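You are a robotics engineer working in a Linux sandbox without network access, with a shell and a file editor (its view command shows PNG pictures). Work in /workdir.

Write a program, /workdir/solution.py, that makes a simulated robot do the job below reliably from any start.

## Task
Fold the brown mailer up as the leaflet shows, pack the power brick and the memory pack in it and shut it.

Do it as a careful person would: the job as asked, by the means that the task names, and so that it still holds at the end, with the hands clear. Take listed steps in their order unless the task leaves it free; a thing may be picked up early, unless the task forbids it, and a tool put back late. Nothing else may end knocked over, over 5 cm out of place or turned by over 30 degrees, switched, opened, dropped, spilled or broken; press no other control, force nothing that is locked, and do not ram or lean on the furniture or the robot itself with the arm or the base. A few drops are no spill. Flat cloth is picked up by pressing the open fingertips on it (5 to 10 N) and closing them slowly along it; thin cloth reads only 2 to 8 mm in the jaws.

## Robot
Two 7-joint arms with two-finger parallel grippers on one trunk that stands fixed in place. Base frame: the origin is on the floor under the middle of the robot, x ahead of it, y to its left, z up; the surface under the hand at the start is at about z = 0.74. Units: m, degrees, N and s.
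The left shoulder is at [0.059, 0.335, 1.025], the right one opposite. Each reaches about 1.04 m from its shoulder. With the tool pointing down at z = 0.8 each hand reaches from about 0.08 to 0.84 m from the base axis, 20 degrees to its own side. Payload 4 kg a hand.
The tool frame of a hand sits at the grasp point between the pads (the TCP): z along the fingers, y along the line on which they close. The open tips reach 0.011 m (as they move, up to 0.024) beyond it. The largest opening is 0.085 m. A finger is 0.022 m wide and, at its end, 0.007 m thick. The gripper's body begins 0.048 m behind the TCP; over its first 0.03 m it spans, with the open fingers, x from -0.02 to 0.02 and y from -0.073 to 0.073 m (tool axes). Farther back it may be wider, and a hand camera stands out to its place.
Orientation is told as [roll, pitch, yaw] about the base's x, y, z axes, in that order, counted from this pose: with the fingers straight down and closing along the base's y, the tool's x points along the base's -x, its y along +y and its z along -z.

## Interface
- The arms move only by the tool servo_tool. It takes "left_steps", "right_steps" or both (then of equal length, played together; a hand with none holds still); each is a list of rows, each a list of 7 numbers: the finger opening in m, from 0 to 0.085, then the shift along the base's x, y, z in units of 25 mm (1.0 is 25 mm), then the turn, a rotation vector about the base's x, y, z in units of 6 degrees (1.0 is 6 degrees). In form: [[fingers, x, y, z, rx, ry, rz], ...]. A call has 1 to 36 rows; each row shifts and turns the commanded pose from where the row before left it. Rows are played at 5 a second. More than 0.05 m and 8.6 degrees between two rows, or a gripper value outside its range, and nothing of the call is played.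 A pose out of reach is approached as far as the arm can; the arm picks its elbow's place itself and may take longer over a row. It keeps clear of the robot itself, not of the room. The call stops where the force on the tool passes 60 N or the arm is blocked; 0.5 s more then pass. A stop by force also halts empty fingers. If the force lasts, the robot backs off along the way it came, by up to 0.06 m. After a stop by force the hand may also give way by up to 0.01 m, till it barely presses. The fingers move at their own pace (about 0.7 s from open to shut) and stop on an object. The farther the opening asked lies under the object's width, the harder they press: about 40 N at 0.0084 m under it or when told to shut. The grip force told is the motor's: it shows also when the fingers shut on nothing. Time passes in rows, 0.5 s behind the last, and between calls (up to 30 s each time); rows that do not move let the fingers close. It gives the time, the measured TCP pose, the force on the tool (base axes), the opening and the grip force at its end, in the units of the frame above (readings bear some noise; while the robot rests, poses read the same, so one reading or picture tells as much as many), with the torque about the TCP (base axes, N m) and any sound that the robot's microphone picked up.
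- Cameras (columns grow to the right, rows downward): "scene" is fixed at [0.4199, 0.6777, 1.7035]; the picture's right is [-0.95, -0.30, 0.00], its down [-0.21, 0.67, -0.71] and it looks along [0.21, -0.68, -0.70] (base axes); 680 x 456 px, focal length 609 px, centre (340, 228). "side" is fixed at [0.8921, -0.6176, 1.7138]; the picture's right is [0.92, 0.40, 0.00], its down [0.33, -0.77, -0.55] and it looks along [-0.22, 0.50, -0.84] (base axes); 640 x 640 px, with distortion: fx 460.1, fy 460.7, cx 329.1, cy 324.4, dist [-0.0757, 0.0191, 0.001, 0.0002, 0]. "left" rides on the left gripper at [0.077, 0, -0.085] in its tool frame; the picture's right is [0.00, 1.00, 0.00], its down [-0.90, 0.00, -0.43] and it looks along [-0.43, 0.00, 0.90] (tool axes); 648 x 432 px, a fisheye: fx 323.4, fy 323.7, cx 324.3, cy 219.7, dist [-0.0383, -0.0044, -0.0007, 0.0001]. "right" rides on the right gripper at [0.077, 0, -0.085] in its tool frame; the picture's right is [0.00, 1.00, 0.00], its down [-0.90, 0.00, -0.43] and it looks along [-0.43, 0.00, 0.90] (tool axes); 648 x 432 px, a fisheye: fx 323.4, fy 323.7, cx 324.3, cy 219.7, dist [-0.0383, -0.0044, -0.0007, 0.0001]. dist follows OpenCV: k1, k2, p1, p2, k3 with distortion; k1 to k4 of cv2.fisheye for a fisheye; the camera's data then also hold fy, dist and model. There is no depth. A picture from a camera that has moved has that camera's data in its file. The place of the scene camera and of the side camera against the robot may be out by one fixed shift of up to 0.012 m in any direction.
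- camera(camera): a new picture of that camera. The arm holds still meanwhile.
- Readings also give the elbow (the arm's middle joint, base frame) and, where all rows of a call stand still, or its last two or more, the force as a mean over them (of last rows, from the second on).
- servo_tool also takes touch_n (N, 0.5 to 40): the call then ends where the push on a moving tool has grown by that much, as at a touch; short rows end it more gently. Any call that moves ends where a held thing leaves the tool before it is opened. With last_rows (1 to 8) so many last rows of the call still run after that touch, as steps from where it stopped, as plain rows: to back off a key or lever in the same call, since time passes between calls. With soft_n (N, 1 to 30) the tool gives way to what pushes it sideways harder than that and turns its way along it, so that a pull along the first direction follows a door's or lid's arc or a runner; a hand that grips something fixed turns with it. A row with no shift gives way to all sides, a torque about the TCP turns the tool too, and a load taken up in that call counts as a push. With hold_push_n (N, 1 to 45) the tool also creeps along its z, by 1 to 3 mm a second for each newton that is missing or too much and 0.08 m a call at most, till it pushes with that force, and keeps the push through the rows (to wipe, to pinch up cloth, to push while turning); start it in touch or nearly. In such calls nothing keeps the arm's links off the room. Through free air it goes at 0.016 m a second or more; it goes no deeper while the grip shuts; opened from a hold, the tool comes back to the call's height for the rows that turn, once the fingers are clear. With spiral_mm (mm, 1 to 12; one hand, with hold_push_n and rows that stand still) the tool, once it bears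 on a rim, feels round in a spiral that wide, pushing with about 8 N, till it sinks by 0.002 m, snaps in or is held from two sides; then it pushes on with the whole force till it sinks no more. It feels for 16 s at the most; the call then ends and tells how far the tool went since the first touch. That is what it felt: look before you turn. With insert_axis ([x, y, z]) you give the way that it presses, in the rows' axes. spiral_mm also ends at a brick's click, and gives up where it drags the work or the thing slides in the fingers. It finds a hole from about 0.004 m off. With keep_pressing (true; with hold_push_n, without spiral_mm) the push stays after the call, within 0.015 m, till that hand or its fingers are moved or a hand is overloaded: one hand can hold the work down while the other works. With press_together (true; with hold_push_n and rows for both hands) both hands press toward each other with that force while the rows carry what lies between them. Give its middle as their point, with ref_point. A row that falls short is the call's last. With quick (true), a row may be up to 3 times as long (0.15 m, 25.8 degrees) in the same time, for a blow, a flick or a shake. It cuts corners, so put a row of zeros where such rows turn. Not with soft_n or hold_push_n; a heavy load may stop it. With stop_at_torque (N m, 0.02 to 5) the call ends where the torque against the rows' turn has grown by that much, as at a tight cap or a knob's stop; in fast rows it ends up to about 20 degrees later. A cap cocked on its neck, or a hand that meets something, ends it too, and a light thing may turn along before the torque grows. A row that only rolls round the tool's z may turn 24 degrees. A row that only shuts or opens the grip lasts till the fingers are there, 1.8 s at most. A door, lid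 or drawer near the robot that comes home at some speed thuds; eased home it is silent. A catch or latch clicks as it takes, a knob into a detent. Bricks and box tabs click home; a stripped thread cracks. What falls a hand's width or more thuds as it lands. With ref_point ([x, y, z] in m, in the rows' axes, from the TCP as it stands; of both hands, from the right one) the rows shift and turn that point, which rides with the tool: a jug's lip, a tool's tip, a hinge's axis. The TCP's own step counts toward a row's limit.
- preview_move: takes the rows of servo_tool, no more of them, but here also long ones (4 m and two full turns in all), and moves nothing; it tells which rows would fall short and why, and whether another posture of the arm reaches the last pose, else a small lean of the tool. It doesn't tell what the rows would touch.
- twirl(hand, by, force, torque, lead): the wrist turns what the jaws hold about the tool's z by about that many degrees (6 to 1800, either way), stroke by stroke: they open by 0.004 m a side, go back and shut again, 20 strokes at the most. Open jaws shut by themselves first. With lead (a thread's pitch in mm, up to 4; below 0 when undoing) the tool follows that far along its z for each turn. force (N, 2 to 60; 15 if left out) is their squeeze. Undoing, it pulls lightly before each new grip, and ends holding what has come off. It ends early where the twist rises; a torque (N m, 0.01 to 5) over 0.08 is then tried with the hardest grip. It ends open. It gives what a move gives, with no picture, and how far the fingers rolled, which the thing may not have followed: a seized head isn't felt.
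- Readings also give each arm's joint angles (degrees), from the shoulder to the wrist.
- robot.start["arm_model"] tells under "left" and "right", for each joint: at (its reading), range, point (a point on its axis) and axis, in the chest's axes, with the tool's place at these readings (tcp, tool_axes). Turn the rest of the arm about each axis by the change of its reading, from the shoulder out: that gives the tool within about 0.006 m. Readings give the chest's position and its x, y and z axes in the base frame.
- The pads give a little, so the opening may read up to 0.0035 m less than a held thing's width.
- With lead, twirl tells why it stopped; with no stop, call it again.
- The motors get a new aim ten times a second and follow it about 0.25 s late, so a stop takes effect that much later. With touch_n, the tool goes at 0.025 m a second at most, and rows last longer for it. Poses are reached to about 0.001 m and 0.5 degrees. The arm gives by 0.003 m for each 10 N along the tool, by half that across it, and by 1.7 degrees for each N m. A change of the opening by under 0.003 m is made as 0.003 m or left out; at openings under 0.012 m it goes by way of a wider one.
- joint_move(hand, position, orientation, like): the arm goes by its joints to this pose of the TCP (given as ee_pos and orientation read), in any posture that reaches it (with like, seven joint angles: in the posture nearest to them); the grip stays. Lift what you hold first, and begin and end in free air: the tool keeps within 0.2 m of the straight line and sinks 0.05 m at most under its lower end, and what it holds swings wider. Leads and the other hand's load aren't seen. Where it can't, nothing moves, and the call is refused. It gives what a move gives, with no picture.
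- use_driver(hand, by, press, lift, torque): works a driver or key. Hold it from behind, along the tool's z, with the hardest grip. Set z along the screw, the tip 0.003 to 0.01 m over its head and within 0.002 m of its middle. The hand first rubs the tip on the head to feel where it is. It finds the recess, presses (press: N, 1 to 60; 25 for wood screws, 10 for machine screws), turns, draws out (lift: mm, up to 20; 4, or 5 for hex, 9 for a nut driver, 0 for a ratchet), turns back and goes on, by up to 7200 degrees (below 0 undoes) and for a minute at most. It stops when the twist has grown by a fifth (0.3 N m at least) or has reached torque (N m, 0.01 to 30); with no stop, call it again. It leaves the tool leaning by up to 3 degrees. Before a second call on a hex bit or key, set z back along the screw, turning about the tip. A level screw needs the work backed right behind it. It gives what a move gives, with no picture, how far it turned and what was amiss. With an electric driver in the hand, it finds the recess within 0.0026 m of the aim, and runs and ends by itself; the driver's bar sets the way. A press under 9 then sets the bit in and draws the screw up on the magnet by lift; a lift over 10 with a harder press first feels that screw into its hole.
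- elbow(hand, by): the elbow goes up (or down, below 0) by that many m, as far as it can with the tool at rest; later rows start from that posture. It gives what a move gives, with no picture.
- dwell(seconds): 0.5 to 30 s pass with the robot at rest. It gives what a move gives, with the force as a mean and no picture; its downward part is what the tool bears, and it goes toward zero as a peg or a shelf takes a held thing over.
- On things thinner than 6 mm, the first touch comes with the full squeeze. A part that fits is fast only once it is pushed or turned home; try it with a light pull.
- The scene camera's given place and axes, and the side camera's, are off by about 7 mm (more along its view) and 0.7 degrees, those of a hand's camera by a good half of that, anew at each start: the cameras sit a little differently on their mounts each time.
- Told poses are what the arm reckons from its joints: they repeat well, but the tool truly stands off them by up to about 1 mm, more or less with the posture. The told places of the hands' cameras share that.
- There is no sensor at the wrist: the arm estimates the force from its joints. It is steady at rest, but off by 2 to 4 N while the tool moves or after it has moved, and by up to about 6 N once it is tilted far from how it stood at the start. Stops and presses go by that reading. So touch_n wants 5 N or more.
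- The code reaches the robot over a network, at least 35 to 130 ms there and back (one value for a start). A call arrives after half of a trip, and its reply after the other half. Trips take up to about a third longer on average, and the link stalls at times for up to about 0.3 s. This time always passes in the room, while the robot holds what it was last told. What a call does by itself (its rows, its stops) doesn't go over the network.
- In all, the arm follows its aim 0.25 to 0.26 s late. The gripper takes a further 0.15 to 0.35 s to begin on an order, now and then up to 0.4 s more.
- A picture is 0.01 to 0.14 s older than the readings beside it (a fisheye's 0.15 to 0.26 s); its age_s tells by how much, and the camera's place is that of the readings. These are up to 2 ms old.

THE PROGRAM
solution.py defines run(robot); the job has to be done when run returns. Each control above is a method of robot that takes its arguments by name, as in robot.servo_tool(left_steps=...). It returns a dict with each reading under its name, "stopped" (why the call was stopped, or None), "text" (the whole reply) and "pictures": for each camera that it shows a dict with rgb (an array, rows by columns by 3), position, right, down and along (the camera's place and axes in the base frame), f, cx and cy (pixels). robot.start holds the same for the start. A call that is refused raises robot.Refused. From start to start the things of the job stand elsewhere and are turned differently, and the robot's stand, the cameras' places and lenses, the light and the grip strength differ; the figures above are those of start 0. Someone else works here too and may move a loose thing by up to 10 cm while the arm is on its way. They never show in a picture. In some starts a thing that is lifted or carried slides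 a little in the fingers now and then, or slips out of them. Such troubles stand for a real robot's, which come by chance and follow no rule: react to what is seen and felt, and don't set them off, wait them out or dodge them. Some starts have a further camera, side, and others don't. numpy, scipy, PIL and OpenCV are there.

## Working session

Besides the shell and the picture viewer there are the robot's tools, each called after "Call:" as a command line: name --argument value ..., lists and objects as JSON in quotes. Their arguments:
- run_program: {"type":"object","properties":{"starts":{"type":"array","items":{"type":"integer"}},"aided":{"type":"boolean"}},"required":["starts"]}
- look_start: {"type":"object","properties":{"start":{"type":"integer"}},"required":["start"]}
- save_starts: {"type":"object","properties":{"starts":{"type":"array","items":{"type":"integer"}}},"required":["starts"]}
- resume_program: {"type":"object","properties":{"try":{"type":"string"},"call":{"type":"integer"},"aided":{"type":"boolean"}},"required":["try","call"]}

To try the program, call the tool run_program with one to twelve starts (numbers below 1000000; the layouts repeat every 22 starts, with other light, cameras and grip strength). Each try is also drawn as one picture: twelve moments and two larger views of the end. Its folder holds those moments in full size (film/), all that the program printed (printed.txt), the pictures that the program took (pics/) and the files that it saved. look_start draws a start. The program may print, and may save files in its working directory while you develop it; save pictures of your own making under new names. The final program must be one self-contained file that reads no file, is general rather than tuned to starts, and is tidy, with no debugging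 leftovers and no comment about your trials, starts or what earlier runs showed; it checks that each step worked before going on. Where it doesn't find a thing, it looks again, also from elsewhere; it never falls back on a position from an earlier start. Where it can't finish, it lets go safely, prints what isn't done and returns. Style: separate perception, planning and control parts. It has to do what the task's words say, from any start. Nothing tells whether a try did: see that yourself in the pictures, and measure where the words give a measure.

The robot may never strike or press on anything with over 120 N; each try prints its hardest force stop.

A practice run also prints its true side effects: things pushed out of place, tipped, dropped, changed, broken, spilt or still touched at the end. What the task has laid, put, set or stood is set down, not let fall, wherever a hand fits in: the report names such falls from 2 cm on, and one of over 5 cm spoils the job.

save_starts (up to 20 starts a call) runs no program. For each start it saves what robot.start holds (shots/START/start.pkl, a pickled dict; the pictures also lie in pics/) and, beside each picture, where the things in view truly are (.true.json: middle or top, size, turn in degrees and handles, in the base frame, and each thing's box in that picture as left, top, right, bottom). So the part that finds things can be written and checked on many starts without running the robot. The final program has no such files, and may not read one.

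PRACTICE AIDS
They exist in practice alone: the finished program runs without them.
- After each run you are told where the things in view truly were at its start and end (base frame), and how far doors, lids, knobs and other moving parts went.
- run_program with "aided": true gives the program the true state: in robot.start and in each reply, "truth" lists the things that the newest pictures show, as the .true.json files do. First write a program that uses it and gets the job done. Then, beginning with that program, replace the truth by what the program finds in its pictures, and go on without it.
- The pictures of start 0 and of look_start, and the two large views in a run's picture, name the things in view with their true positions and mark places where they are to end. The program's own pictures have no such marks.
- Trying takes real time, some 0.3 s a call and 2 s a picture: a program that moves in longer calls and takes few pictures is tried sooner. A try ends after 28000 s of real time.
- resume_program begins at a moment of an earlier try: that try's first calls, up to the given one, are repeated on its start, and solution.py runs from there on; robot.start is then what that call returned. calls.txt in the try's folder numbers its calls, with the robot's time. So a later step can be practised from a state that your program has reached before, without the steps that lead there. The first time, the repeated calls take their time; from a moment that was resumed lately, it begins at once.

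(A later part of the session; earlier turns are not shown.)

```bash
cd /workdir && cat parts/1_perception.py
```

```text
# ======================================================================================
# Perception: pictures
# ======================================================================================

def ramp(values, zero, one):
    return np.clip((values - zero) / (one - zero), 0, 1)


def blurred(image, width=1.5):
    return cv2.GaussianBlur(image.astype(np.float32), (0, 0), width)


def unit(vectors):
    return vectors / np.maximum(np.linalg.norm(vectors, axis=-1, keepdims=True), 1e-9)


def mean_of_known(layers, weights=1.0):
    weights = np.isfinite(layers) * weights
    return (np.nan_to_num(layers) * weights).sum(0) / np.maximum(weights.sum(0), 1e-9)


class Grid:
    """Square cells on the table top; rows run along x."""

    def __init__(self, cell, x=(240, 1160), y=(-840, 840)):
        self.cell, self.corner = cell, np.array([x[0], y[0]], float)
        plane = np.mgrid[x[0]:x[1]:cell, y[0]:y[1]:cell].transpose(1, 2, 0)
        self.points = np.dstack([plane, np.full(plane.shape[:2], TABLE_TOP)])

    def drawn(self, outlines):
        """A mask of the cells that the outlines cover."""
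        mask = np.zeros(self.points.shape[:2], np.uint8)
        for outline in outlines:
            cells = (np.asarray(outline)[:, 1::-1] - self.corner[::-1]) / self.cell
            cv2.fillPoly(mask, [np.rint(16 * cells).astype(np.int32)], 1, shift=4)
        return mask


class View:
    """A hand camera's picture, sorted by colour into table, card, pale, teal and black.

    `mount` is how the camera really sits: a shift and a rotation vector in its own axes.
    """

    def __init__(self, hand, picture, mount):
        self.hand, self.mount = hand, mount
        self.told_place = 1000 * np.array(picture["position"], float)
        self.told_axes = np.array([picture[axis] for axis in ("right", "down", "along")], float)
        self.focal = np.array([picture["f"], picture["fy"]])
        self.centre = np.array([picture["cx"], picture["cy"]])
        self.distortion = np.r_[picture["dist"][::-1], 1]
        rows, columns = np.indices(picture["rgb"].shape[:2])
        self.blind = np.hypot(columns - self.centre[0], rows - self.centre[1]) > self.centre[0] - 10
        self.sort_colours(blurred(picture["rgb"], 0.7))
        self.mask_fingers()

    def sort_colours(self, rgb):
        """Redness is a hue that shadows leave alone; all measures count from the table's."""
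        red, green, blue = np.log(rgb + 4).transpose(2, 0, 1)
        glare = rgb[..., 0] > 246
        measures = np.array([blurred(green), blurred(red - blue),
                             blurred(red - green + 0.55 * (blue - green)), blurred(glare)])
        pixels = self.pixels(Grid(6, (470, 780), (-520, 500)).points)
        light, warmth, redness, glaring = (self.read(image, pixels) for image in measures)
        lit = light > np.nanpercentile(light, 80) - 0.9
        wooden = lit & (warmth > np.percentile(warmth[lit], 70) - 0.15) & (glaring < 0.05)
        table_redness = np.percentile(redness[wooden], 5) + 0.008
        wooden &= redness < table_redness + 0.025
        table = [np.median(light[wooden]), np.median(warmth[wooden]), table_redness]
        light, warmth, redness = measures[:3] - np.reshape(table, (3, 1, 1))
        warm = ramp(warmth, -0.17, -0.11) * ramp(light, -1.7, -1.4)
        self.light = green - table[0]
        self.wood = np.where(glare, ramp(warmth, -0.35, -0.3), warm * ramp(redness, 0.05, 0.02))
        self.card = ~glare * warm * ramp(redness, 0.015, 0.055) * ramp(redness, 0.2, 0.16)
        self.pale = (~glare * ramp(warmth, -0.13, -0.2) * ramp(light, -0.9, -0.7)
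                     * ramp(redness, -0.1, -0.05))
        self.teal = ramp(redness, -0.12, -0.3) * ramp(warmth, -0.4, -0.7) * ramp(light, -2.2, -1.8)
        self.black = ramp(self.light, -0.6, -1.1) * ramp(warmth, -0.05, -0.12) * (1 - self.teal)

    def mask_fingers(self):
        dark = cv2.morphologyEx(np.uint8(self.light < -1.1), cv2.MORPH_CLOSE, np.ones((1, 41)))
        blobs, _ = ndimage.label(dark & ~self.blind)
        fingers = np.isin(blobs, blobs[-1]) & (blobs > 0)
        fingers[:len(fingers) * 3 // 5] = False
        self.blind |= ndimage.binary_dilation(fingers, iterations=5)

    @property
    def place(self):
        return self.told_place + self.mount[:3] @ self.told_axes

    def pixels(self, points):
        """Where points of the base frame show in the picture."""
        rays = (points - self.place) @ (rotation(self.mount[3:]) @ self.told_axes).T
        aside = np.maximum(np.hypot(rays[..., 0], rays[..., 1]), 1e-9)
        angle = np.minimum(np.arctan2(aside, rays[..., 2]), 1.5)
        scale = angle * np.polyval(self.distortion, angle ** 2) / aside
        return self.centre + self.focal * rays[..., :2] * scale[..., None]

    def read(self, image, pixels):
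        """An image's values at these pixels; NaN where the picture does not show the room."""
        return ndimage.map_coordinates(np.where(self.blind, np.nan, image),
                                       [pixels[..., 1], pixels[..., 0]], order=1, cval=np.nan)

    def seen(self, image, points):
        return self.read(image, self.pixels(points))


# ======================================================================================
# Perception: fitting the mailer's edges to pictures
# ======================================================================================

def rim_samples(spacing=5.0):
    """Points along the outline of each flat panel: the panel's number, the place, the way out."""
    samples = []
    for number, panel in enumerate(PANELS.values()):
        corners = panel.outline
        outside = np.sign(cv2.contourArea(corners.astype(np.float32), oriented=True))
        for start, end in zip(corners, np.roll(corners, -1, 0)):
            count, (x, y) = int(np.linalg.norm(end - start) / spacing), unit(end - start)
            samples += [(number, *start + (end - start) * (step + 0.5) / count, 0,
                         outside * y, -outside * x, 0) for step in range(count)]
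    samples = np.array(samples)
    return samples[:, 0].astype(int), samples[:, 1:4], samples[:, 4:]


RIM_OWNERS, RIM_POINTS, RIM_OUTWARD = rim_samples()
BLANK_GRID = Grid(1, (-250, 250), (-135, 315))
PANEL_MASKS = np.array([BLANK_GRID.drawn([panel.outline]) for panel in PANELS.values()], bool)


def placements(mailer):
    """For all panels, the rotations and shifts from the flat blank to the base frame."""
    turns, shifts = zip(*(placement(name, mailer.angles) for name in PANELS))
    return mailer.frame.axes @ turns, mailer.frame.point(shifts)


def rim_of(mailer):
    turns, shifts = placements(mailer)
    return np.einsum("nij,nj->ni", turns[RIM_OWNERS], RIM_POINTS) + shifts[RIM_OWNERS]


def first_hits(mailer, eye, targets):
    """The panel (-1: none) that each ray from the eye meets first, and how far off."""
    turns, shifts = placements(mailer)
    origins, rays = np.einsum("pj,pji->pi", eye - shifts, turns)[:, None], unit(targets - eye) @ turns
    distances = -origins[..., 2] / np.where(np.abs(rays[..., 2]) < 1e-6, 1e-6, rays[..., 2])
    cells = np.rint((origins + distances[..., None] * rays)[..., :2] - BLANK_GRID.corner)
    x, y = np.clip(cells, 0, np.array(PANEL_MASKS.shape[1:]) - 1).astype(int).transpose(2, 0, 1)
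    distances[~PANEL_MASKS[np.arange(len(PANELS))[:, None], x, y] | (distances < 0)] = np.inf
    nearest = distances.min(0)
    return np.where(np.isfinite(nearest), distances.argmin(0), -1), nearest


class Edges(NamedTuple):
    """The rim samples that show in one view."""

    samples: np.ndarray
    offsets: np.ndarray
    pixels: np.ndarray
    normals: np.ndarray
    against_table: np.ndarray


def visible_edges(view, mailer):
    turns, _ = placements(mailer)
    points, faces = rim_of(mailer), turns[RIM_OWNERS, :, 2]
    outward = np.einsum("nij,nj->ni", turns[RIM_OWNERS], RIM_OUTWARD)
    along, rays = np.cross(faces, outward), points - view.place
    across, distances = unit(np.cross(rays, along)), np.linalg.norm(rays, axis=1)
    across *= np.sign(np.sum(across * outward, 1, keepdims=True))
    pixel = across * distances[:, None] / view.focal[0]
    inner, _ = first_hits(mailer, view.place, points - 1.5 * pixel)
    near, depths = first_hits(mailer, view.place, points + 2 * pixel)
    far, _ = first_hits(mailer, view.place, points + 6 * pixel)
    against_table = (near < 0) & (far < 0)
    bent = np.abs(np.sum(turns[near, :, 2] * faces, 1)) < cos(35)
    against_card = (near >= 0) & (near == far) & (depths > distances + np.where(bent, -8, 10))
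    shown = np.flatnonzero((inner == RIM_OWNERS) & (against_table | against_card))
    offsets = CARD / 2 * faces * np.sign(np.sum(faces * across, 1, keepdims=True))
    pixels = view.pixels(points + offsets)
    tangents = unit(view.pixels(points + offsets + along) - pixels)
    normals = view.pixels(points + offsets + across) - pixels
    normals = unit(normals - tangents * np.sum(normals * tangents, 1, keepdims=True))
    return Edges(shown, offsets[shown], pixels[shown], normals[shown], against_table[shown])


def edge_strengths(view, edges, reach):
    """How well an edge shows, from 0 to 1, at each whole pixel up to `reach` beside its place."""
    steps = np.arange(-reach - 2, reach + 3)[:, None, None]
    tangents = edges.normals[:, ::-1] * [1, -1]
    pixels = edges.pixels + steps * edges.normals + np.reshape([-1.2, 1.2], (2, 1, 1, 1)) * tangents
    card, light = (view.read(image, pixels).mean(0) for image in (view.card, view.light))
    outline = card[:-4] - card[4:]
    shading = np.abs(light[1:-3] - light[3:-1])
    shading = np.minimum(card[:-4], card[4:]) * shading / (shading + 0.06)
    return np.where(edges.against_table, outline, shading).T


def edge_matches(view, edges, reach):
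    """How far beside its place each edge is found, and the weight that the find deserves."""
    strengths = np.nan_to_num(edge_strengths(view, edges, reach), nan=-1.0)
    steps = np.arange(-reach, reach + 1)
    best = np.argmax(strengths * np.exp(-0.5 * (steps / reach) ** 2), 1)
    peak = strengths[np.arange(len(best)), best]
    close = np.abs(steps - steps[best, None]) <= 2
    masses = close * np.maximum(strengths - 0.5 * peak[:, None], 0) + 1e-9
    weights = ramp(peak, 0.3, 0.7) * ~(close & (strengths == -1)).any(1)
    return masses @ steps / masses.sum(1), weights * np.where(edges.against_table, 1, 0.5)


def fit(views, build, spreads, reaches):
    """The changes from the first guess that lay the mailer's edges on those in the pictures.

    `build(changes)` gives the mailer and may adjust the views; `spreads` are the changes'
    likely sizes.  One more unknown takes up an outline that shows too wide or too narrow.
    """
    spreads = np.r_[spreads, 0.7]
    changes = np.zeros(len(spreads))
    for reach in reaches:
        mailer = build(changes[:-1])
        edges = [visible_edges(view, mailer) for view in views]
        found, weights = np.hstack([edge_matches(*pair, reach) for pair in zip(views, edges)])

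        def displacements(trial):
            rim = rim_of(build(trial[:-1]))
            return np.concatenate([
                np.sum((view.pixels(rim[shown.samples] + shown.offsets) - shown.pixels)
                       * shown.normals, 1) + trial[-1] * shown.against_table
                for view, shown in zip(views, edges)])

        present = displacements(changes)
        slopes = np.array([displacements(changes + nudge) - present
                           for nudge in 0.01 * np.eye(len(changes))]).T / 0.01
        step = np.zeros(len(changes))
        for tolerance in np.geomspace(reach, max(0.7, reach / 6), 6):
            misfit = found - present - slopes @ step
            weighted = slopes.T * weights / (1 + (misfit / tolerance) ** 2) ** 2 / 2
            step = np.linalg.solve(weighted @ slopes + np.diag(spreads ** -2.0),
                                   weighted @ (found - present) - changes / spreads ** 2)
        changes += step
    return build(changes[:-1])


def shifted(mailer, changes):
    frame = mailer.frame
    return mailer.at(Frame(*np.array([frame.x, frame.y, frame.yaw]) + changes))


def best_match(evidence, grid, outlines_at, yaws, rim):
    """Where a shape lies on a map that is positive on it and negative round it.

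    Gives the frame and the score, which is 1 for a perfect match.
    """
    reach = np.linalg.norm(np.vstack(outlines_at(BASE))[:, :2], axis=1).max() + rim
    size = grid.cell * np.ceil(reach / grid.cell)
    stencil = Grid(grid.cell, (-size, size + 0.1), (-size, size + 0.1))
    best, evidence = (-np.inf, None), blurred(evidence, 2.5 / grid.cell)
    for yaw in yaws:
        inside = stencil.drawn(outlines_at(Frame(0, 0, yaw)))
        around = (ndimage.distance_transform_edt(1 - inside) * grid.cell <= rim) & (inside == 0)
        kernel = np.float32(inside) - around
        scores = cv2.filter2D(evidence, -1, kernel / np.abs(kernel).sum(),
                              borderType=cv2.BORDER_CONSTANT)
        cell = np.unravel_index(np.argmax(scores), scores.shape)
        best = max(best, (scores[cell], Frame(*grid.points[cell][:2], yaw)), key=lambda pair: pair[0])
    return best[1], best[0]


# ======================================================================================
# Perception: what is where
# ======================================================================================

def falls_at(profile, places, start, level):
    """The place where a profile, followed on from `start`, first falls under `level`."""
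    first = np.argmin(np.abs(places - start))
    under = np.flatnonzero(profile[first:] < level)
    if len(under) == 0 or under[0] == 0:
        raise Trouble("the table's edges are not to be seen")
    pair = [first + under[0], first + under[0] - 1]
    return np.interp(level, profile[pair], places[pair])


class Eyes:
    def __init__(self):
        self.mounts = {hand: np.zeros(6) for hand in HANDS}

    def view(self, hand, picture):
        return View(hand, picture, self.mounts[hand])

    def find_blank(self, views):
        grid = Grid(6, (150, 1000), (-700, 700))
        evidence = mean_of_known([view.seen(view.card - view.wood, grid.points) for view in views])
        frame, score = best_match(evidence, grid, lambda at: list(Mailer(at, {}).outlines().values()),
                                  range(-180, 180, 4), 25)
        if score < 0.4:
            return None
        return fit(views, partial(shifted, Mailer(frame, {})), (30, 30, 10), (14, 8, 5))

    def calibrate(self, views, blank):
        """Learn from views of the flat blank how the cameras sit; tell where the blank lies."""
        def build(changes):
            for hand, mount in zip(HANDS, changes[3:].reshape(2, 6)):
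                self.mounts[hand][:] = mount
            return shifted(blank, changes[:3])

        return fit(views, build, np.r_[30, 30, 10, np.tile(np.repeat([3, 0.4], 3), 2)], (12, 7, 4, 4))

    def find_table(self, views, blank):
        grid = Grid(3)
        x, y = grid.points[:, 0, 0], grid.points[0, :, 1]
        wood, teal, pale = (np.array([view.seen(getattr(view, colour), grid.points) for view in views])
                            for colour in ("wood", "teal", "pale"))
        covered = grid.drawn(blank.outlines().values()) | (mean_of_known(teal) > 0.2)
        bare = np.where(ndimage.binary_dilation(covered, iterations=4), np.nan, wood)
        over = np.array([view.place[0] > 470 for view in views])
        rows = mean_of_known(bare[over][:, :, np.abs(y) < 480].transpose(0, 2, 1).reshape(-1, len(x)))
        front = falls_at(rows[::-1], x[::-1], 560, 0.45)
        columns = mean_of_known(bare[:, (x > front + 30) & (x < front + 420)].reshape(-1, len(y)))
        leaflet = ndimage.binary_opening(mean_of_known(pale) > 0.5, np.ones((2, 30)))
        rows = leaflet[:, np.abs(y) < 400].any(1) & (x > front + 350)
        return Table(front, x[np.argmax(rows)] if rows.any() else front + 480,
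                     falls_at(columns[::-1], y[::-1], -480, 0.7), falls_at(columns, y, 400, 0.5))

    def find_item(self, views, item, mailer):
        """The item where it lies, on its broad side or on its narrow one; None if not seen."""
        def marked(view):
            colour = cv2.morphologyEx(getattr(view, item.colour), cv2.MORPH_OPEN, np.ones((3, 3)))
            close = cv2.dilate(colour, np.ones((17, 17)))
            plain = np.minimum(view.wood + view.card, 1)
            if item.colour == "black":
                surround = cv2.dilate(blurred(view.light), np.ones((15, 15)))
                plain = plain * (1 - close * ramp(view.light - surround, -0.45, -0.75))
            return (1 - plain) * close - plain

        def footprint(grid, height):
            """An item shows both over and on each cell that it covers."""
            layers = [np.where(hidden_by(mailer, view, grid), np.nan,
                               np.minimum(*(view.seen(mark, grid.points + z * UP) for z in (1, height))))
                      for view, mark in zip(views, marks)]
            distances = [np.linalg.norm(grid.points - view.place, axis=2) for view in views]
            return mean_of_known(layers, (400 / np.array(distances)) ** 6)

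        def match(shape, grid, yaws):
            return best_match(footprint(grid, shape.height), grid,
                              lambda at: [shape.at(at).corners()], yaws, 12)

        marks = [marked(view) for view in views]
        frame, _ = match(item, Grid(5, (280, 1100), (-720, 720)), range(0, 180, 15))
        grid = Grid(1.5, (frame.x - 85, frame.x + 85), (frame.y - 85, frame.y + 85))
        shapes = [item, item._replace(width=item.height, height=item.width)]
        matches = [match(shape, grid, np.arange(-14, 15, 2) + frame.yaw) for shape in shapes]
        best = int(matches[1][1] > matches[0][1] + 0.05)
        frame, score = matches[best]
        self.score = [m[1] for m in matches]
        if score < 0.4:
            return None
        yaw = frame.yaw if item.frame is None else wrap(2 * frame.yaw, 2 * item.frame.yaw) / 2
        return shapes[best].at(Frame(frame.x, frame.y, yaw))


def hidden_by(mailer, view, grid):
    """The cells that raised panels hide from the camera."""
    shadows = []
    for outline in mailer.outlines().values():
        heights = outline[:, 2:] - TABLE_TOP
        if heights.max() > 12:
            eye_height = view.place[2] - TABLE_TOP
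            stretch = eye_height / np.maximum(eye_height - heights, 30)
            shadows.append(view.place + (outline - view.place) * stretch)
    return grid.drawn(shadows) > 0
```

```bash
cd /workdir && sed -n 1,340p parts/2_planning.py
```

```text
# ======================================================================================
# Planning: steps and postures
# ======================================================================================

class Move(NamedTuple):
    """Lead one hand, or both in step, through poses."""

    paths: dict
    stride: float = 40.0
    settle: int = 0
    turn: float = 5.5
    travel: bool = False
    about: float = None


class Press(NamedTuple):
    """Set the shut fingers on the card and leave them pressing."""

    hand: str
    pose: Pose


class Release(NamedTuple):
    """End a Press and lift the hand."""

    hand: str
    height: float


class Gripped(NamedTuple):
    """Check that the jaws stand about this wide."""

    hand: str
    least: float
    most: float


class Wait(NamedTuple):
    seconds: float


class Look(NamedTuple):
    """Check with this hand's camera that the mailer is still where the plan has it."""

    hand: str


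def move(hand, *poses, **pace):
    return Move({hand: list(poses)}, **pace)


def travel(hand, *poses, settle=1, about=None):
    """A move through free air; the wrist unwinds to within half a turn of the heading `about`."""
    return Move({hand: list(poses)}, settle=settle, travel=True, about=about)


def tilt_and_heading(attitude):
    back = -attitude[:, 2]
    lean, toward = np.degrees(np.arccos(np.clip(back[2], -1, 1))), bearing(back)
    tilt = np.array([-sin(toward) * lean, cos(toward) * lean, 0])
    return np.r_[tilt[:2], bearing((rotation(tilt).T @ attitude)[:, 0])]


def attitude_from(tilt_x, tilt_y, heading):
    return rotation([tilt_x, tilt_y, 0]) @ rotation(UP * (heading + 180)) @ TOOL_DOWN


def rows_of(step, poses, headings):
    """The pose of each moving hand in every row of a Move; `headings` count whole turns too."""
    rows = {hand: [] for hand in step.paths}
    poses, headings = dict(poses), dict(headings)
    for goals in zip(*step.paths.values()):
        legs, count = {}, 1
        for hand, goal in zip(step.paths, goals):
            start, end = tilt_and_heading(poses[hand].attitude), tilt_and_heading(goal.attitude)
            about = 40 * SIDE[hand] if step.about is None else step.about
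            start[2] = wrap(start[2], headings[hand])
            end[2] = wrap(end[2], about if step.travel else start[2])
            legs[hand] = (poses[hand].point, start, goal, end)
            count = max(count, np.linalg.norm(goal.point - poses[hand].point) / step.stride,
                        np.linalg.norm(end - start) / step.turn)
            poses[hand], headings[hand] = goal, end[2]
        for hand, (point, start, goal, end) in legs.items():
            for part in np.linspace(0, 1, int(np.ceil(count - 1e-6)) + 1)[1:]:
                rows[hand].append(Pose(point + (goal.point - point) * part,
                                       attitude_from(*start + (end - start) * part), goal.opening))
    return rows, headings


def route(steps, hand, pose, heading):
    """All poses that one hand passes in a plan."""
    passed = [pose]
    for step in steps:
        if isinstance(step, Move) and hand in step.paths:
            alone = step._replace(paths={hand: step.paths[hand]}, stride=40.0, turn=7.5)
            rows, headings = rows_of(alone, {hand: passed[-1]}, {hand: heading})
            passed += rows[hand]
            heading = headings[hand]
        elif isinstance(step, Release) and step.hand == hand:
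            passed.append(passed[-1].raised(step.height))
    return passed


USUAL_POSTURE = [-18, 17, -24, 97, 7, 68, -8]
STAND_POST = np.array([-60.0, 0.0])
GOOD_MARGIN = 40.0


def room_to_wall(points, wall):
    """The gap between the arm round these points and the wall at the table's right end."""
    return points[..., 1] - wall - 62


def posture_margins(arm, hand, postures, poses, table):
    """How much room, in mm or its like, the arm keeps if it runs the poses from each posture."""
    margin = np.full(len(postures), np.inf)
    for pose in poses:
        postures, miss, joints = arm.follow(postures, pose)
        elbow, wrist = joints[:, 3], joints[:, 5]
        links = np.concatenate([np.linspace(joints[:, 1], elbow, 5), np.linspace(elbow, wrist, 5)])
        margin = np.minimum.reduce([
            margin,
            100 - 40 * miss,
            4 * np.minimum(postures - arm.limits[:, 0], arm.limits[:, 1] - postures).min(1),
            45 + 1.5 * np.abs(postures[:, 5]),
            room_to_wall(links, table.right).min(0),
            700 - elbow[:, 1],
            15 - 0.25 * SIDE[hand] * elbow[:, 1],
            elbow[:, 2] - TABLE_TOP - 200,
            np.linalg.norm(links[:, :, :2] - STAND_POST, axis=2).min(0) - 90,
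        ])
    return margin


def rows_clear_of_wall(arm, posture, poses, wall):
    """How many of the poses the arm can run before its elbow has to be drawn in."""
    postures = np.array([posture], float)
    least = min(25, room_to_wall(arm.forward(postures)[2][0, 3], wall) - 1)
    for count, pose in enumerate(poses):
        postures, _, joints = arm.follow(postures, pose)
        if room_to_wall(joints[0, 3], wall) < least:
            return count
    return len(poses)


def choose_posture(arm, hand, present, poses, table):
    """The posture to start from (None: the present one will do) and the margin it keeps."""
    postures = np.vstack([[present], arm.swivels(USUAL_POSTURE, poses[0])])
    margins = posture_margins(arm, hand, postures, poses, table)
    if margins[0] >= min(GOOD_MARGIN, margins.max() - 10):
        return None, margins[0]
    best = np.argmax(np.minimum(margins, 2 * GOOD_MARGIN)
                     - 0.1 * np.abs(postures - present).max(1))
    return postures[best], margins[best]


# ======================================================================================
# Planning: views
# ======================================================================================

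def camera_at(x, y, height, heading, lean, toward):
    attitude = BASE.attitude(heading, lean, toward)
    return Pose(BASE.point([x, y, height]) - attitude @ CAMERA_PLACE, attitude)


def middle_of(mailer):
    corners = np.vstack(list(mailer.outlines().values()))
    return (corners.min(0) + corners.max(0))[:2] / 2


def watch_pose(hand, middle, lean=22):
    """Where a hand waits between steps: out of the way, with its camera on the mailer."""
    x, y = np.clip(middle, (470, -10), (590, 80))
    return camera_at(x - 20, y - 230 * SIDE[hand], 400, 0, lean, 180)


def way_out(hand, pose, mailer):
    """Poses that take a low hand clear of the standing lid, on its way to where it waits."""
    if mailer is None or pose.point[2] > TABLE_TOP + 320:
        return []
    x, y, z = mailer.frame.local(pose.point)
    if mailer.angle("back") > 20 and abs(wrap(mailer.frame.yaw + 90)) < 45:
        x = SIDE[hand] * max(SIDE[hand] * x, 230)
    return [pose._replace(point=mailer.frame.point((x, y, max(z, 190))))]


def search_poses(hand):
    """Views of the far and outer parts of the table."""
    return [camera_at(640, -300 * SIDE[hand], 420, 0, 38, 180)]


def calibration_poses(hand, middle):
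    """Views of the flat blank from round about, which show how the camera sits on the hand."""
    (x, y), side = np.clip(middle, (450, -100), (620, 150)), SIDE[hand]
    return [camera_at(x, y - 70 * side, 380, 90 * side, 15, -90 * side),
            camera_at(x - 130, y - 70 * side, 340, 170 * side, 0, 0),
            camera_at(x - 20, y - 170 * side, 320, -80 * side, 0, 0)]


# ======================================================================================
# Planning: sliding the flat blank between two fingertips
# ======================================================================================

BLANK_MIDDLE = np.array([0.0, 60.0, 0.0])
SIDE_NOOK, LID_NOOK = np.array([158.2, 63.0]), np.array([87.0, 249.0])
NOOK_PAIRS = [((SIDE_NOOK, (side, 1)), (SIDE_NOOK, (-side, -1))) for side in (1, -1)] + [
    ((LID_NOOK, (side, 1)), (SIDE_NOOK, (-side, -1))) for side in (1, -1)]


def overhang_frame(table):
    """The front wall stands out over the table's edge, so that a finger gets under it."""
    return Frame(table.front + 92, 40, -90)


def sideways_frame(table):
    """The lid points to the left, where the left hand gets under it."""
    return Frame(table.front + 180, 0, 0)


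def packing_frame(table):
    """Both hands reach the box and its standing lid."""
    return Frame(min(max(550, table.front + 100), table.back - 220), 35, -90)


def work_frame(table):
    """The right arm has room to get under the side wall."""
    frame = packing_frame(table)
    return Frame(frame.x, max(frame.y, table.right + 660), frame.yaw)


def nook_pose(hand, frame, nook, heading=0, play=0, z=0):
    """Shut fingers in an inward corner of the blank's outline; far out, they lean over it."""
    corner, signs = nook
    place, inward = (*(corner + play) * signs, z), -np.array([*signs, 0])
    reach = np.linalg.norm((frame.point(place) - SHOULDER[hand])[:2])
    attitude = frame.attitude(heading, np.interp(reach, (630, 760), (0, 26)), bearing(inward))
    to_corner = np.sign(frame.vector(inward) @ attitude) * (11, 7, 0)
    return frame.tip(place, attitude).shifted(-attitude @ to_corner)


def slide_frame(start, goal, detour, shift_part, turn_part):
    """Part of the way, with the blank's middle bowed away from the robot by up to `detour`."""
    first, last = start.point(BLANK_MIDDLE), goal.point(BLANK_MIDDLE)
    turned = Frame(0, 0, start.toward(goal, turn_part).yaw)
    x, y, _ = first + (last - first) * shift_part - turned.vector(BLANK_MIDDLE)
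    return Frame(x + detour * sin(180 * shift_part), y, turned.yaw)


def nooks_usable(frame, nooks, table):
    poses = [nook_pose(hand, frame, nooks[hand]) for hand in HANDS]
    left, right = (pose.point for pose in poses)
    reach = [np.linalg.norm(wrist_from_shoulder(*pair)) for pair in zip(HANDS, poses)]
    return (left[1] - right[1] > 100 and 290 < min(reach) and max(reach) < 695
            and min(left[0], right[0]) > table.front + 4 and right[1] > table.right + 130)


def plan_slide(start, goal, table):
    for detour in (0, 35, 70, 110):
        strokes = fewest_strokes(start, goal, detour, table)
        if strokes:
            return strokes
    raise Trouble("the blank is out of reach")


def fewest_strokes(start, goal, detour, table, cells=12):
    """The strokes from `start` to `goal`, each as (nooks, frames on the way); None if none do.

    The search runs on a grid of how much of the shift and of the turn is done.
    """
    choices = [dict(zip(HANDS, pair[::order])) for pair in NOOK_PAIRS for order in (1, -1)]
    outline = np.vstack([panel.outline for panel in PANELS.values()])
    outline = np.c_[outline, np.zeros(len(outline))]
    deepest = max(table.back - 20, start.point(outline)[:, 0].max() + 3)
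    parts = np.linspace(0, 1, cells + 1)
    frames = [[slide_frame(start, goal, detour, a, b) for b in parts] for a in parts]
    clear = np.array([[frame.point(outline)[:, 0].max() < deepest for frame in row] for row in frames])
    usable = [clear & [[nooks_usable(frame, nooks, table) for frame in row] for row in frames]
              for nooks in choices]
    best = {(0, 0): (0.0, [])}
    nodes = list(np.ndindex(cells + 1, cells + 1))
    for node in nodes:
        for index, nooks in enumerate(choices):
            if node not in best or not usable[index][node]:
                continue
            precise = all(corner is SIDE_NOOK for corner, _ in nooks.values())
            for end in nodes:
                cost = best[node][0] + (1.0 if precise else 1.2) + 0.05 * (2 - sum(end) / cells)
                if end[0] < node[0] or end[1] < node[1] or cost >= best.get(end, (np.inf,))[0]:
                    continue
                line = np.linspace(node, end, cells + 1)
                if usable[index][tuple(np.rint(line).astype(int).T)].all():
                    best[end] = (cost, best[node][1] + [(nooks, line / cells)])
    if (cells, cells) not in best:
        return None
    return [(nooks, [slide_frame(start, goal, detour, *part) for part in line])
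            for nooks, line in best[cells, cells][1]]


def plan_stroke(mailer, nooks, frames):
    halfway = frames[len(frames) // 2]
    headings = {}
    for hand, nook in nooks.items():
        easy = bearing(wrist_from_shoulder(hand, nook_pose(hand, halfway, nook)))
        headings[hand] = 90 * round((easy - 30 * SIDE[hand] - halfway.yaw) / 90)

    def both(*places):
        return {hand: [nook_pose(hand, frame, nook, headings[hand], play, z)
                       for frame, play, z in places] for hand, nook in nooks.items()}

    first, last, low = mailer.frame, frames[-1], -1.2
    return [Move(both((first, 8, 130), (first, 8, 8)), settle=1, travel=True),
            Move(both((first, 8, low), (first, 1.2, low)), stride=5),
            Move(both(*[(frame, 1.2, low) for frame in frames]), stride=12, turn=3, settle=1),
            Move(both((last, 6, low), (last, 6, 40), (last, 6, 130)), stride=25)]


# ======================================================================================
# Planning: folds
# ======================================================================================

def hold_down(mailer, hand, x, y, attitude, z=None, above=130):
    """Steps that pin the mailer to the table; by default on a panel that lies flat."""
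    if z is None:
        z = 3 + 11 * abs(attitude[2, 0]) + 7 * abs(attitude[2, 1])
    pose = mailer.frame.tip((x, y, z), attitude)
    return [travel(hand, pose.raised(above), pose.raised(12)), Press(hand, pose)]


def against(frame, attitude, point, normal, depth=0):
    """Shut fingers touching a face from outside, with their end or with its last `depth` mm."""
    corners = [(x, y, -z) for x in (-11, 11) for y in (-7, 7) for z in (0, depth)]
    standoff = -(np.array(corners) @ attitude.T @ frame.vector(normal)).min()
    return frame.tip(point + normal * standoff, attitude)


def scheduled(table, angle):
    """The row of a table for an angle between those in its first column."""
    columns = np.array(table, float).T
```

```bash
cd /workdir && sed -n 340,666p parts/2_planning.py
```

```text
    columns = np.array(table, float).T
    return [np.interp(angle, columns[0], column) for column in columns[1:]]


HALF_RAISED = 35


def plan_front_wall(mailer):
    """The right finger lifts the overhanging wall and folds it well past upright."""
    frame, x = mailer.frame, 28

    def lifting(angle):
        lean = np.interp(angle, (30, 90), (35, 45))
        if angle < 90 - lean:
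            point = on_panel("front", {"front": angle}, x, -129.4, -1.4)
            point = point + 22 * np.array([0, sin(lean), -cos(lean)])
        else:
            radius = np.interp(angle, (50, 100), (46, 50))
            point = on_panel("front", {"front": angle}, x, -61.4 - radius, -1.4)
        return frame.tip(point, frame.attitude(270, lean), edge=-11)

    start = 40 if mailer.angle("front") > HALF_RAISED else -6
    outside = lifting(start).shifted(frame.vector([0, -22, 0]))
    return [*hold_down(mailer, "left", -28, 32, frame.attitude(180, 15)), Look("right"),
            travel("right", outside.raised(150), outside.raised(50), outside),
            move("right", *map(lifting, np.linspace(start, 140, 22)), stride=10), Wait(5),
            move("right", *map(lifting, np.linspace(140, 62, 9)), stride=15),
            move("right", lifting(62).backed(40).raised(70)), Release("left", 130)]


def wall_grip(mailer, hand, radius=42, opening=0.0, lift=0.0, tilt=0.0, pivot=245):
    """Jaws astride the front wall; `tilt` tips the mailer up about a line `pivot` to its side."""
    frame, angle = mailer.frame, mailer.angle("front")
    tipping = rotation(frame.vector([0, -tilt, 0]))
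    edge = frame.point([-pivot * np.sign(tilt), 0, 0])
    point = frame.point(on_panel("front", mailer.angles, 0, -61.4 - radius))
    attitude = frame.attitude(outward(hand), 90 - angle, 270)
    return Pose(edge + tipping @ (point - edge) + lift * UP, tipping @ attitude, opening)


def take_wall(mailer, hand):
    return [travel(hand, wall_grip(mailer, hand, 200, 45), wall_grip(mailer, hand, 125, 45)),
            move(hand, wall_grip(mailer, hand, opening=45), stride=20),
            move(hand, wall_grip(mailer, hand), settle=4), Gripped(hand, 1, 7)]


def leave_wall(mailer, hand):
    return [move(hand, wall_grip(mailer, hand), stride=10, turn=3),
            move(hand, wall_grip(mailer, hand, opening=45), settle=3),
            move(hand, wall_grip(mailer, hand, 125, 45))]


def plan_carry(mailer, goal):
    """Slide and turn the mailer by its front wall."""
    way = [mailer.at(mailer.frame.toward(goal, part)) for part in np.linspace(0, 1, 7)]
    return [*take_wall(mailer, "right"),
            move("right", *[wall_grip(on_way, "right", lift=1.5) for on_way in way],
                 stride=20, turn=5, settle=1),
            *leave_wall(way[-1], "right"), move("right", wall_grip(way[-1], "right", 200, 45))]


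SCOOP_LEAN = 55
SCOOP_HEIGHT = 1.5 + 22 * sin(SCOOP_LEAN)


def plan_back_wall(mailer):
    """The right hand tips the lid up, the left finger gets under the flap and swings it over."""
    frame = mailer.frame
    attitude = frame.attitude(270, SCOOP_LEAN, 90)

    def scoop(y, z):
        return frame.tip((40, y, z), attitude, edge=11)

    def swinging(angle):
        x, y, depth = scheduled([(5, 40, 289, 26), (50, -40, 275, 36)], angle)
        return against(frame, attitude, *outer_face("flap", {"back": angle}, x, y), depth)

    tipped = wall_grip(mailer, "right", lift=2, tilt=15)
    return [*take_wall(mailer, "right"), move("right", tipped, turn=5),
            travel("left", scoop(345, 170), scoop(345, 60)),
            move("left", scoop(340, SCOOP_HEIGHT), scoop(289, SCOOP_HEIGHT), stride=20),
            *leave_wall(mailer, "right"),
            *hold_down(mailer, "right", -142, -20, frame.attitude(180, 48), above=90),
            move("left", *map(swinging, np.linspace(8, 146, 20)), stride=30), Wait(5),
            move("left", *map(swinging, np.linspace(146, 62, 11)), stride=35),
            move("left", swinging(62).backed(70)), Release("right", 130)]


EAR_ATTITUDES = {
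    "back": [(0, 180, 54, 4), (45, 180, 54, 0), (90, 180, 50, -5), (120, 180, 30, -35),
             (150, 180, 30, -60)],
    "front": [(0, 90, 36, -14), (45, 80, 38, -5), (90, 65, 38, 0), (120, 55, 25, 0),
              (150, 70, 8, 0)],
}


EAR_SQUARE = 72


def plan_ears(mailer, hand, overfold=150):
    """One finger sweeps the ears on its side inward, far enough for them to rest square."""
    frame, side, other = mailer.frame, SIDE[hand], OTHER[hand]
    steps = [*hold_down(mailer, other, -55 * side, -5, frame.attitude(outward(other), 18)),
             Look(hand)]
    for wall, end in (("back", 1), ("front", -1)):
        ear = f"{hand} {wall} ear"
        if mailer.angle(ear) >= EAR_SQUARE:
            continue

        def sweeping(angle, gap=0):
            y = end * (61.4 + np.interp(angle, (0, 90), (15, 18)))
            point, normal = outer_face(ear, {**mailer.angles, ear: angle}, 145 * side, y)
            heading, lean, toward = scheduled(EAR_ATTITUDES[wall], angle)
            attitude = frame.attitude(outward(hand, heading), lean, outward(hand, toward))
            return against(frame, attitude, point + gap * normal, normal)

        behind = sweeping(0, 20)
        steps += [travel(hand, behind.shifted(frame.vector([50 * side, 0, 75])),
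                         behind.shifted(frame.vector([30 * side, 0, 20])), behind),
                  move(hand, *map(sweeping, np.linspace(0, overfold, 17)), stride=12), Wait(4),
                  move(hand, *map(sweeping, np.linspace(overfold, 70, 9)), stride=15),
                  move(hand, sweeping(70).backed(100))]
    return steps + [Release(other, 130)]


def plan_outer_wall(mailer, hand):
    """The other hand tips this side up, and a finger gets under it and raises it."""
    frame, side, other = mailer.frame, SIDE[hand], OTHER[hand]
    attitude = frame.attitude(outward(other), SCOOP_LEAN, outward(hand))
    pivot = 103 if mailer.angle(f"{other} outer") > 20 else 245

    def scoop(x, z):
        return frame.tip((side * x, 0, z), attitude, edge=11)

    def raising(angle):
        x, depth = scheduled([(7, 224, 26), (50, 215, 36)], angle)
        face = outer_face(f"{hand} inner", {f"{hand} outer": angle}, side * x, 0)
        return against(frame, attitude, *face, depth)

    tipped = wall_grip(mailer, other, lift=2, tilt=side * np.degrees(55 / (245 + pivot)),
                       pivot=pivot)
    return [*take_wall(mailer, other), move(other, tipped, turn=5),
            travel(hand, scoop(285, 120), scoop(275, 60)),
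            move(hand, scoop(270, SCOOP_HEIGHT), scoop(224, SCOOP_HEIGHT), stride=20),
            move(other, wall_grip(mailer, other), stride=10, turn=3),
            *leave_wall(mailer.folded({"front": 89}), other),
            *hold_down(mailer, other, 10 * side, -5, frame.attitude(outward(other), 8), above=120),
            move(hand, *map(raising, np.linspace(10, 92, 13)), stride=25), Wait(4),
            move(hand, *map(raising, np.linspace(92, 36, 7)), stride=30),
            move(hand, raising(36).backed(60)), Release(other, 130)]


def plan_brace(mailer, hand):
    """Two fingertips land on the ears of one side and draw front and back wall upright."""
    frame = mailer.frame

    def on_ears(front, back, depth):
        rear = on_panel("back", {"back": back}, 0, 126.4, 29)[1:]
        fore = on_panel("front", {"front": front}, 0, -126.4, 28)[1:]
        y, z = (rear + fore) / 2
        attitude = frame.attitude(outward(hand), bearing(rear - fore), 270)
        opening = min(85, np.linalg.norm(rear - fore) - 14)
        return frame.tip((102 * SIDE[hand], y, z - depth), attitude, opening)

    start = (mailer.angle("front"), mailer.angle("back"))
    return [travel(hand, on_ears(*start, -50), settle=4), travel(hand, on_ears(*start, -6)),
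            move(hand, on_ears(*start, 11), stride=6, settle=2),
            *[move(hand, on_ears(*walls, 11), settle=1)
              for walls in np.linspace(start, (91, 91), 7)[1:]]]


def plan_inner_wall(mailer, hand):
    """Open jaws roll the inner wall over the ears and pinch it home; a press seats its tabs."""
    frame, side, other = mailer.frame, SIDE[hand], OTHER[hand]

    def jaws(x, z, opening, lean=0.0):
        """The inner finger's gripping edge at (x, z)."""
        middle = (side * (x + opening / 2 * cos(lean)), -8, z - opening / 2 * sin(lean))
        return frame.tip(middle, frame.attitude(270, lean, outward(hand)), opening)

    def knuckling(x, z, lean):
        """The back of the inner finger at (x, z)."""
        return jaws(x + 7 * cos(lean), z - 7 * sin(lean), 56, lean)

    def raising(angle):
        """While the wall lies flatter than the finger, its free edge bears on the finger."""
        slope = max(angle, 68)
        return knuckling(103.3 + 142 * cos(angle) - 20 * cos(slope) + 1.4 * sin(angle),
                         1.4 + 142 * sin(angle) - 20 * sin(slope) - 1.4 * cos(angle), 22)

    def tipping(angle):
        radius = np.interp(angle, (0, 90), (52, 50))
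        return knuckling(103.3 - radius * sin(angle) + 1.4 * cos(angle),
                         69.4 + radius * cos(angle) + 1.4 * sin(angle),
                         np.interp(angle, (0, 75), (22, 6)))

    def shoving(angle, gap=0):
        """The outer finger's gripping edge on the outer wall, the bent part between the jaws."""
        (x, _, z), normal = outer_face("right outer", {"right outer": angle}, 153, 0)
        lean = max(90 - angle, 22)
        return jaws(x + gap * normal[0] - 85 * cos(lean), z + gap * normal[2] + 85 * sin(lean),
                    85, lean)

    def lowering(angle, radius):
        x = 96.4 - radius * cos(angle) - 1.4 * sin(angle)
        z = 68.4 - radius * sin(angle) + 1.4 * cos(angle)
        opening = min(56, np.interp(angle, (0, 60), (114, 105.5)) - x)
        return jaws(x, z, opening, np.interp(angle, (0, 50), (6, 0)))

    def pinching(opening):
        return jaws(104.7 - max(opening, 10), 13, max(opening, 10)).opened(opening)

    def seating(z):
        return frame.tip((97 * side, -8, z), frame.attitude(270))

    outer = mailer.angle(f"{hand} outer")
    steps = [*hold_down(mailer, other, -58 * side, -8, frame.attitude(outward(other), 7)), Look(hand)]
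    if mailer.angle(f"{hand} top") + mailer.angle(f"{hand} inner") < 60:
        start, level = min(60, outer - 5), tipping(90)
        steps += [travel(hand, raising(start).shifted(frame.vector([30 * side, 0, 80])),
                         raising(start).shifted(frame.vector([15 * side, 0, 5]))),
                  move(hand, *map(raising, np.linspace(start, 90, 6)),
                       *map(tipping, range(15, 76, 15)), stride=12, settle=1)]
    else:
        astride, level = shoving(outer, 6), jaws(53, 76, 56, 20)
        steps += [travel(hand, astride.backed(60).raised(70), astride.backed(60), settle=3),
                  move(hand, astride, *map(shoving, np.linspace(outer, 90, 6)), stride=10, settle=1),
                  move(hand, level, settle=3)]
    if min(mailer.angle("front"), mailer.angle("back")) < 86:
        steps += [Release(other, 100), *plan_brace(mailer, other)]
    downward = ((12, 40), (24, 41), (36, 43), (48, 46), (56, 50), (62, 55), (68, 59))
    return steps + [
        move(hand, level, *[lowering(*place) for place in downward[:-1]], stride=6),
        move(hand, lowering(*downward[-1]), stride=6, settle=1),
        move(hand, *[pinching(opening) for opening in np.repeat((26, 21, 16, 11, 0), 2)], settle=3),
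        move(hand, pinching(0).opened(30), settle=4), move(hand, pinching(0).opened(30).backed(85)),
        travel(hand, seating(90), settle=3), travel(hand, seating(76)),
        move(hand, seating(62), seating(56), stride=5, settle=3), move(hand, seating(130)),
        Release(other, 130)]


WING_ATTITUDES = [(0, 90, 35, 10), (45, 60, 35, -10), (90, 10, 35, -40), (130, -20, 38, -65),
                  (165, -20, 42, -80)]


def plan_wing(mailer, hand):
    """One finger sweeps a wing of the standing lid inward, far enough for it to rest square."""
    frame, side, other = mailer.frame, SIDE[hand], OTHER[hand]
    wing = f"{hand} wing"
    overfold = 163 if mailer.angle(wing) < 70 else 167

    def sweeping(angle, gap=0):
        x = side * (92.2 + np.interp(angle, (90, 165), (42, 46)))
        point, normal = outer_face(wing, {**mailer.angles, wing: angle}, x, 181.5)
        heading, lean, toward = scheduled(WING_ATTITUDES, angle)
        attitude = frame.attitude(outward(hand, heading), lean, outward(hand, toward))
        return against(frame, attitude, point + gap * normal, normal, 14)

    start = max(0, min(60, mailer.angle(wing) - 20))
    behind = sweeping(start, 15)
    holding = frame.attitude(outward(other), 20, outward(other, -25))
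    return [*hold_down(mailer, other, -55 * side, -63, holding, z=69.4, above=90), Look(hand),
            travel(hand, behind.shifted(frame.vector([80 * side, 0, 50])),
                   behind.shifted(frame.vector([40 * side, 0, 0])), behind),
            move(hand, *map(sweeping, np.linspace(start, overfold, 17)), stride=12), Wait(4),
            move(hand, *map(sweeping, np.linspace(overfold, 72, 9)), stride=15),
            move(hand, sweeping(72).backed(100)), Release(other, 100)]


def hold_side_wall(mailer):
    attitude = mailer.frame.attitude(180, 24)
    return [*hold_down(mailer, "left", -109.6, -15, attitude, z=68.5, above=70), Look("right")]


def plan_flap(mailer):
    """A fingertip on the flap's free edge buckles it forward while the lid stays up."""
    frame, lid = mailer.frame, mailer.angle("lid")

    def on_edge(lean_of_lid, angle, z):
        angles = {**mailer.angles, "lid": lid + lean_of_lid, "flap": angle}
        point = on_panel("flap", angles, 15, 310.5, np.interp(angle, (12, 45), (1.4, -1.4)))
        attitude = frame.attitude(270, np.interp(angle, (0, 108), (12, 18)))
        return frame.tip(point + z * UP, attitude, edge=np.interp(angle, (0, 108), (0, -1)))

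    start = mailer.angle("flap")
    buckling = [(5, 4, -4), (3, 12, -8), (2, 18, -11), (1, 26, -12), (0, 40, -7), (0, 55, -3),
                (0, 70, -2), (0, 85, -2), (0, 97, -2), (0, 108, -2)]
    if start > 12:
        buckling = [(0, angle, -3) for angle in np.linspace(start, 108, 9)]
    over = on_edge(0, start, 22)
    return [*hold_side_wall(mailer),
            travel("right", over.shifted(frame.vector([115, -70, 8])), over, on_edge(0, start, 8)),
            move("right", on_edge(0, start, -3), stride=4, settle=1),
            move("right", *[on_edge(*place) for place in buckling], stride=4), Wait(3),
            move("right", *[on_edge(0, angle, 1) for angle in np.linspace(108, 52, 6)], stride=10),
            move("right", on_edge(0, 52, 1).backed(40)), Release("left", 100)]


def plan_lid(mailer, opening=50, radius=37):
    """The front finger keeps the flap tucked while the rear one brings the lid down."""
    frame = mailer.frame

    def across(lean):
        return np.array([0, cos(lean), sin(lean)])

    def front_finger_at(point, lean):
        return frame.tip(point + across(lean) * opening / 2, frame.attitude(0, lean, 270), opening)

    def on_flap(lid, flap, gap=0):
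        lean = np.interp(lid, (10, 68), (8, 25))
        point, normal = outer_face("flap", {"back": 90, "lid": lid, "flap": flap}, 0, 249 + radius)
        return front_finger_at(point + normal * (gap + max(0, 7 * across(lean) @ normal)), lean)

    def on_lid(y, z, lean):
        return front_finger_at([0, y, z] - opening * across(lean), lean)

    lid, flap = mailer.angle("lid") + mailer.angle("back") - 90, mailer.angle("flap") - 5
    above = on_flap(lid, flap, 25)
    return [*hold_side_wall(mailer),
            travel("right", above.shifted(frame.vector([115, -50, 25])),
                   above.shifted(frame.vector([0, -25, 15])), above, on_flap(lid, flap, 6)),
            move("right", *[on_flap(lid, angle) for angle in np.linspace(flap, 105, 5)],
                 *[on_flap(angle, 111) for angle in np.linspace(min(lid + 6, 55), 63, 9)],
                 on_flap(68, 108), stride=6, settle=1),
            move("right", on_lid(-18, 96, 22), on_lid(-30, 93, 16), on_lid(-34, 82, 12),
                 on_lid(-36, 66, 8), stride=6), Wait(4),
            move("right", on_lid(-36, 90, 8), on_lid(-36, 190, 8), stride=20), Release("left", 100)]
```

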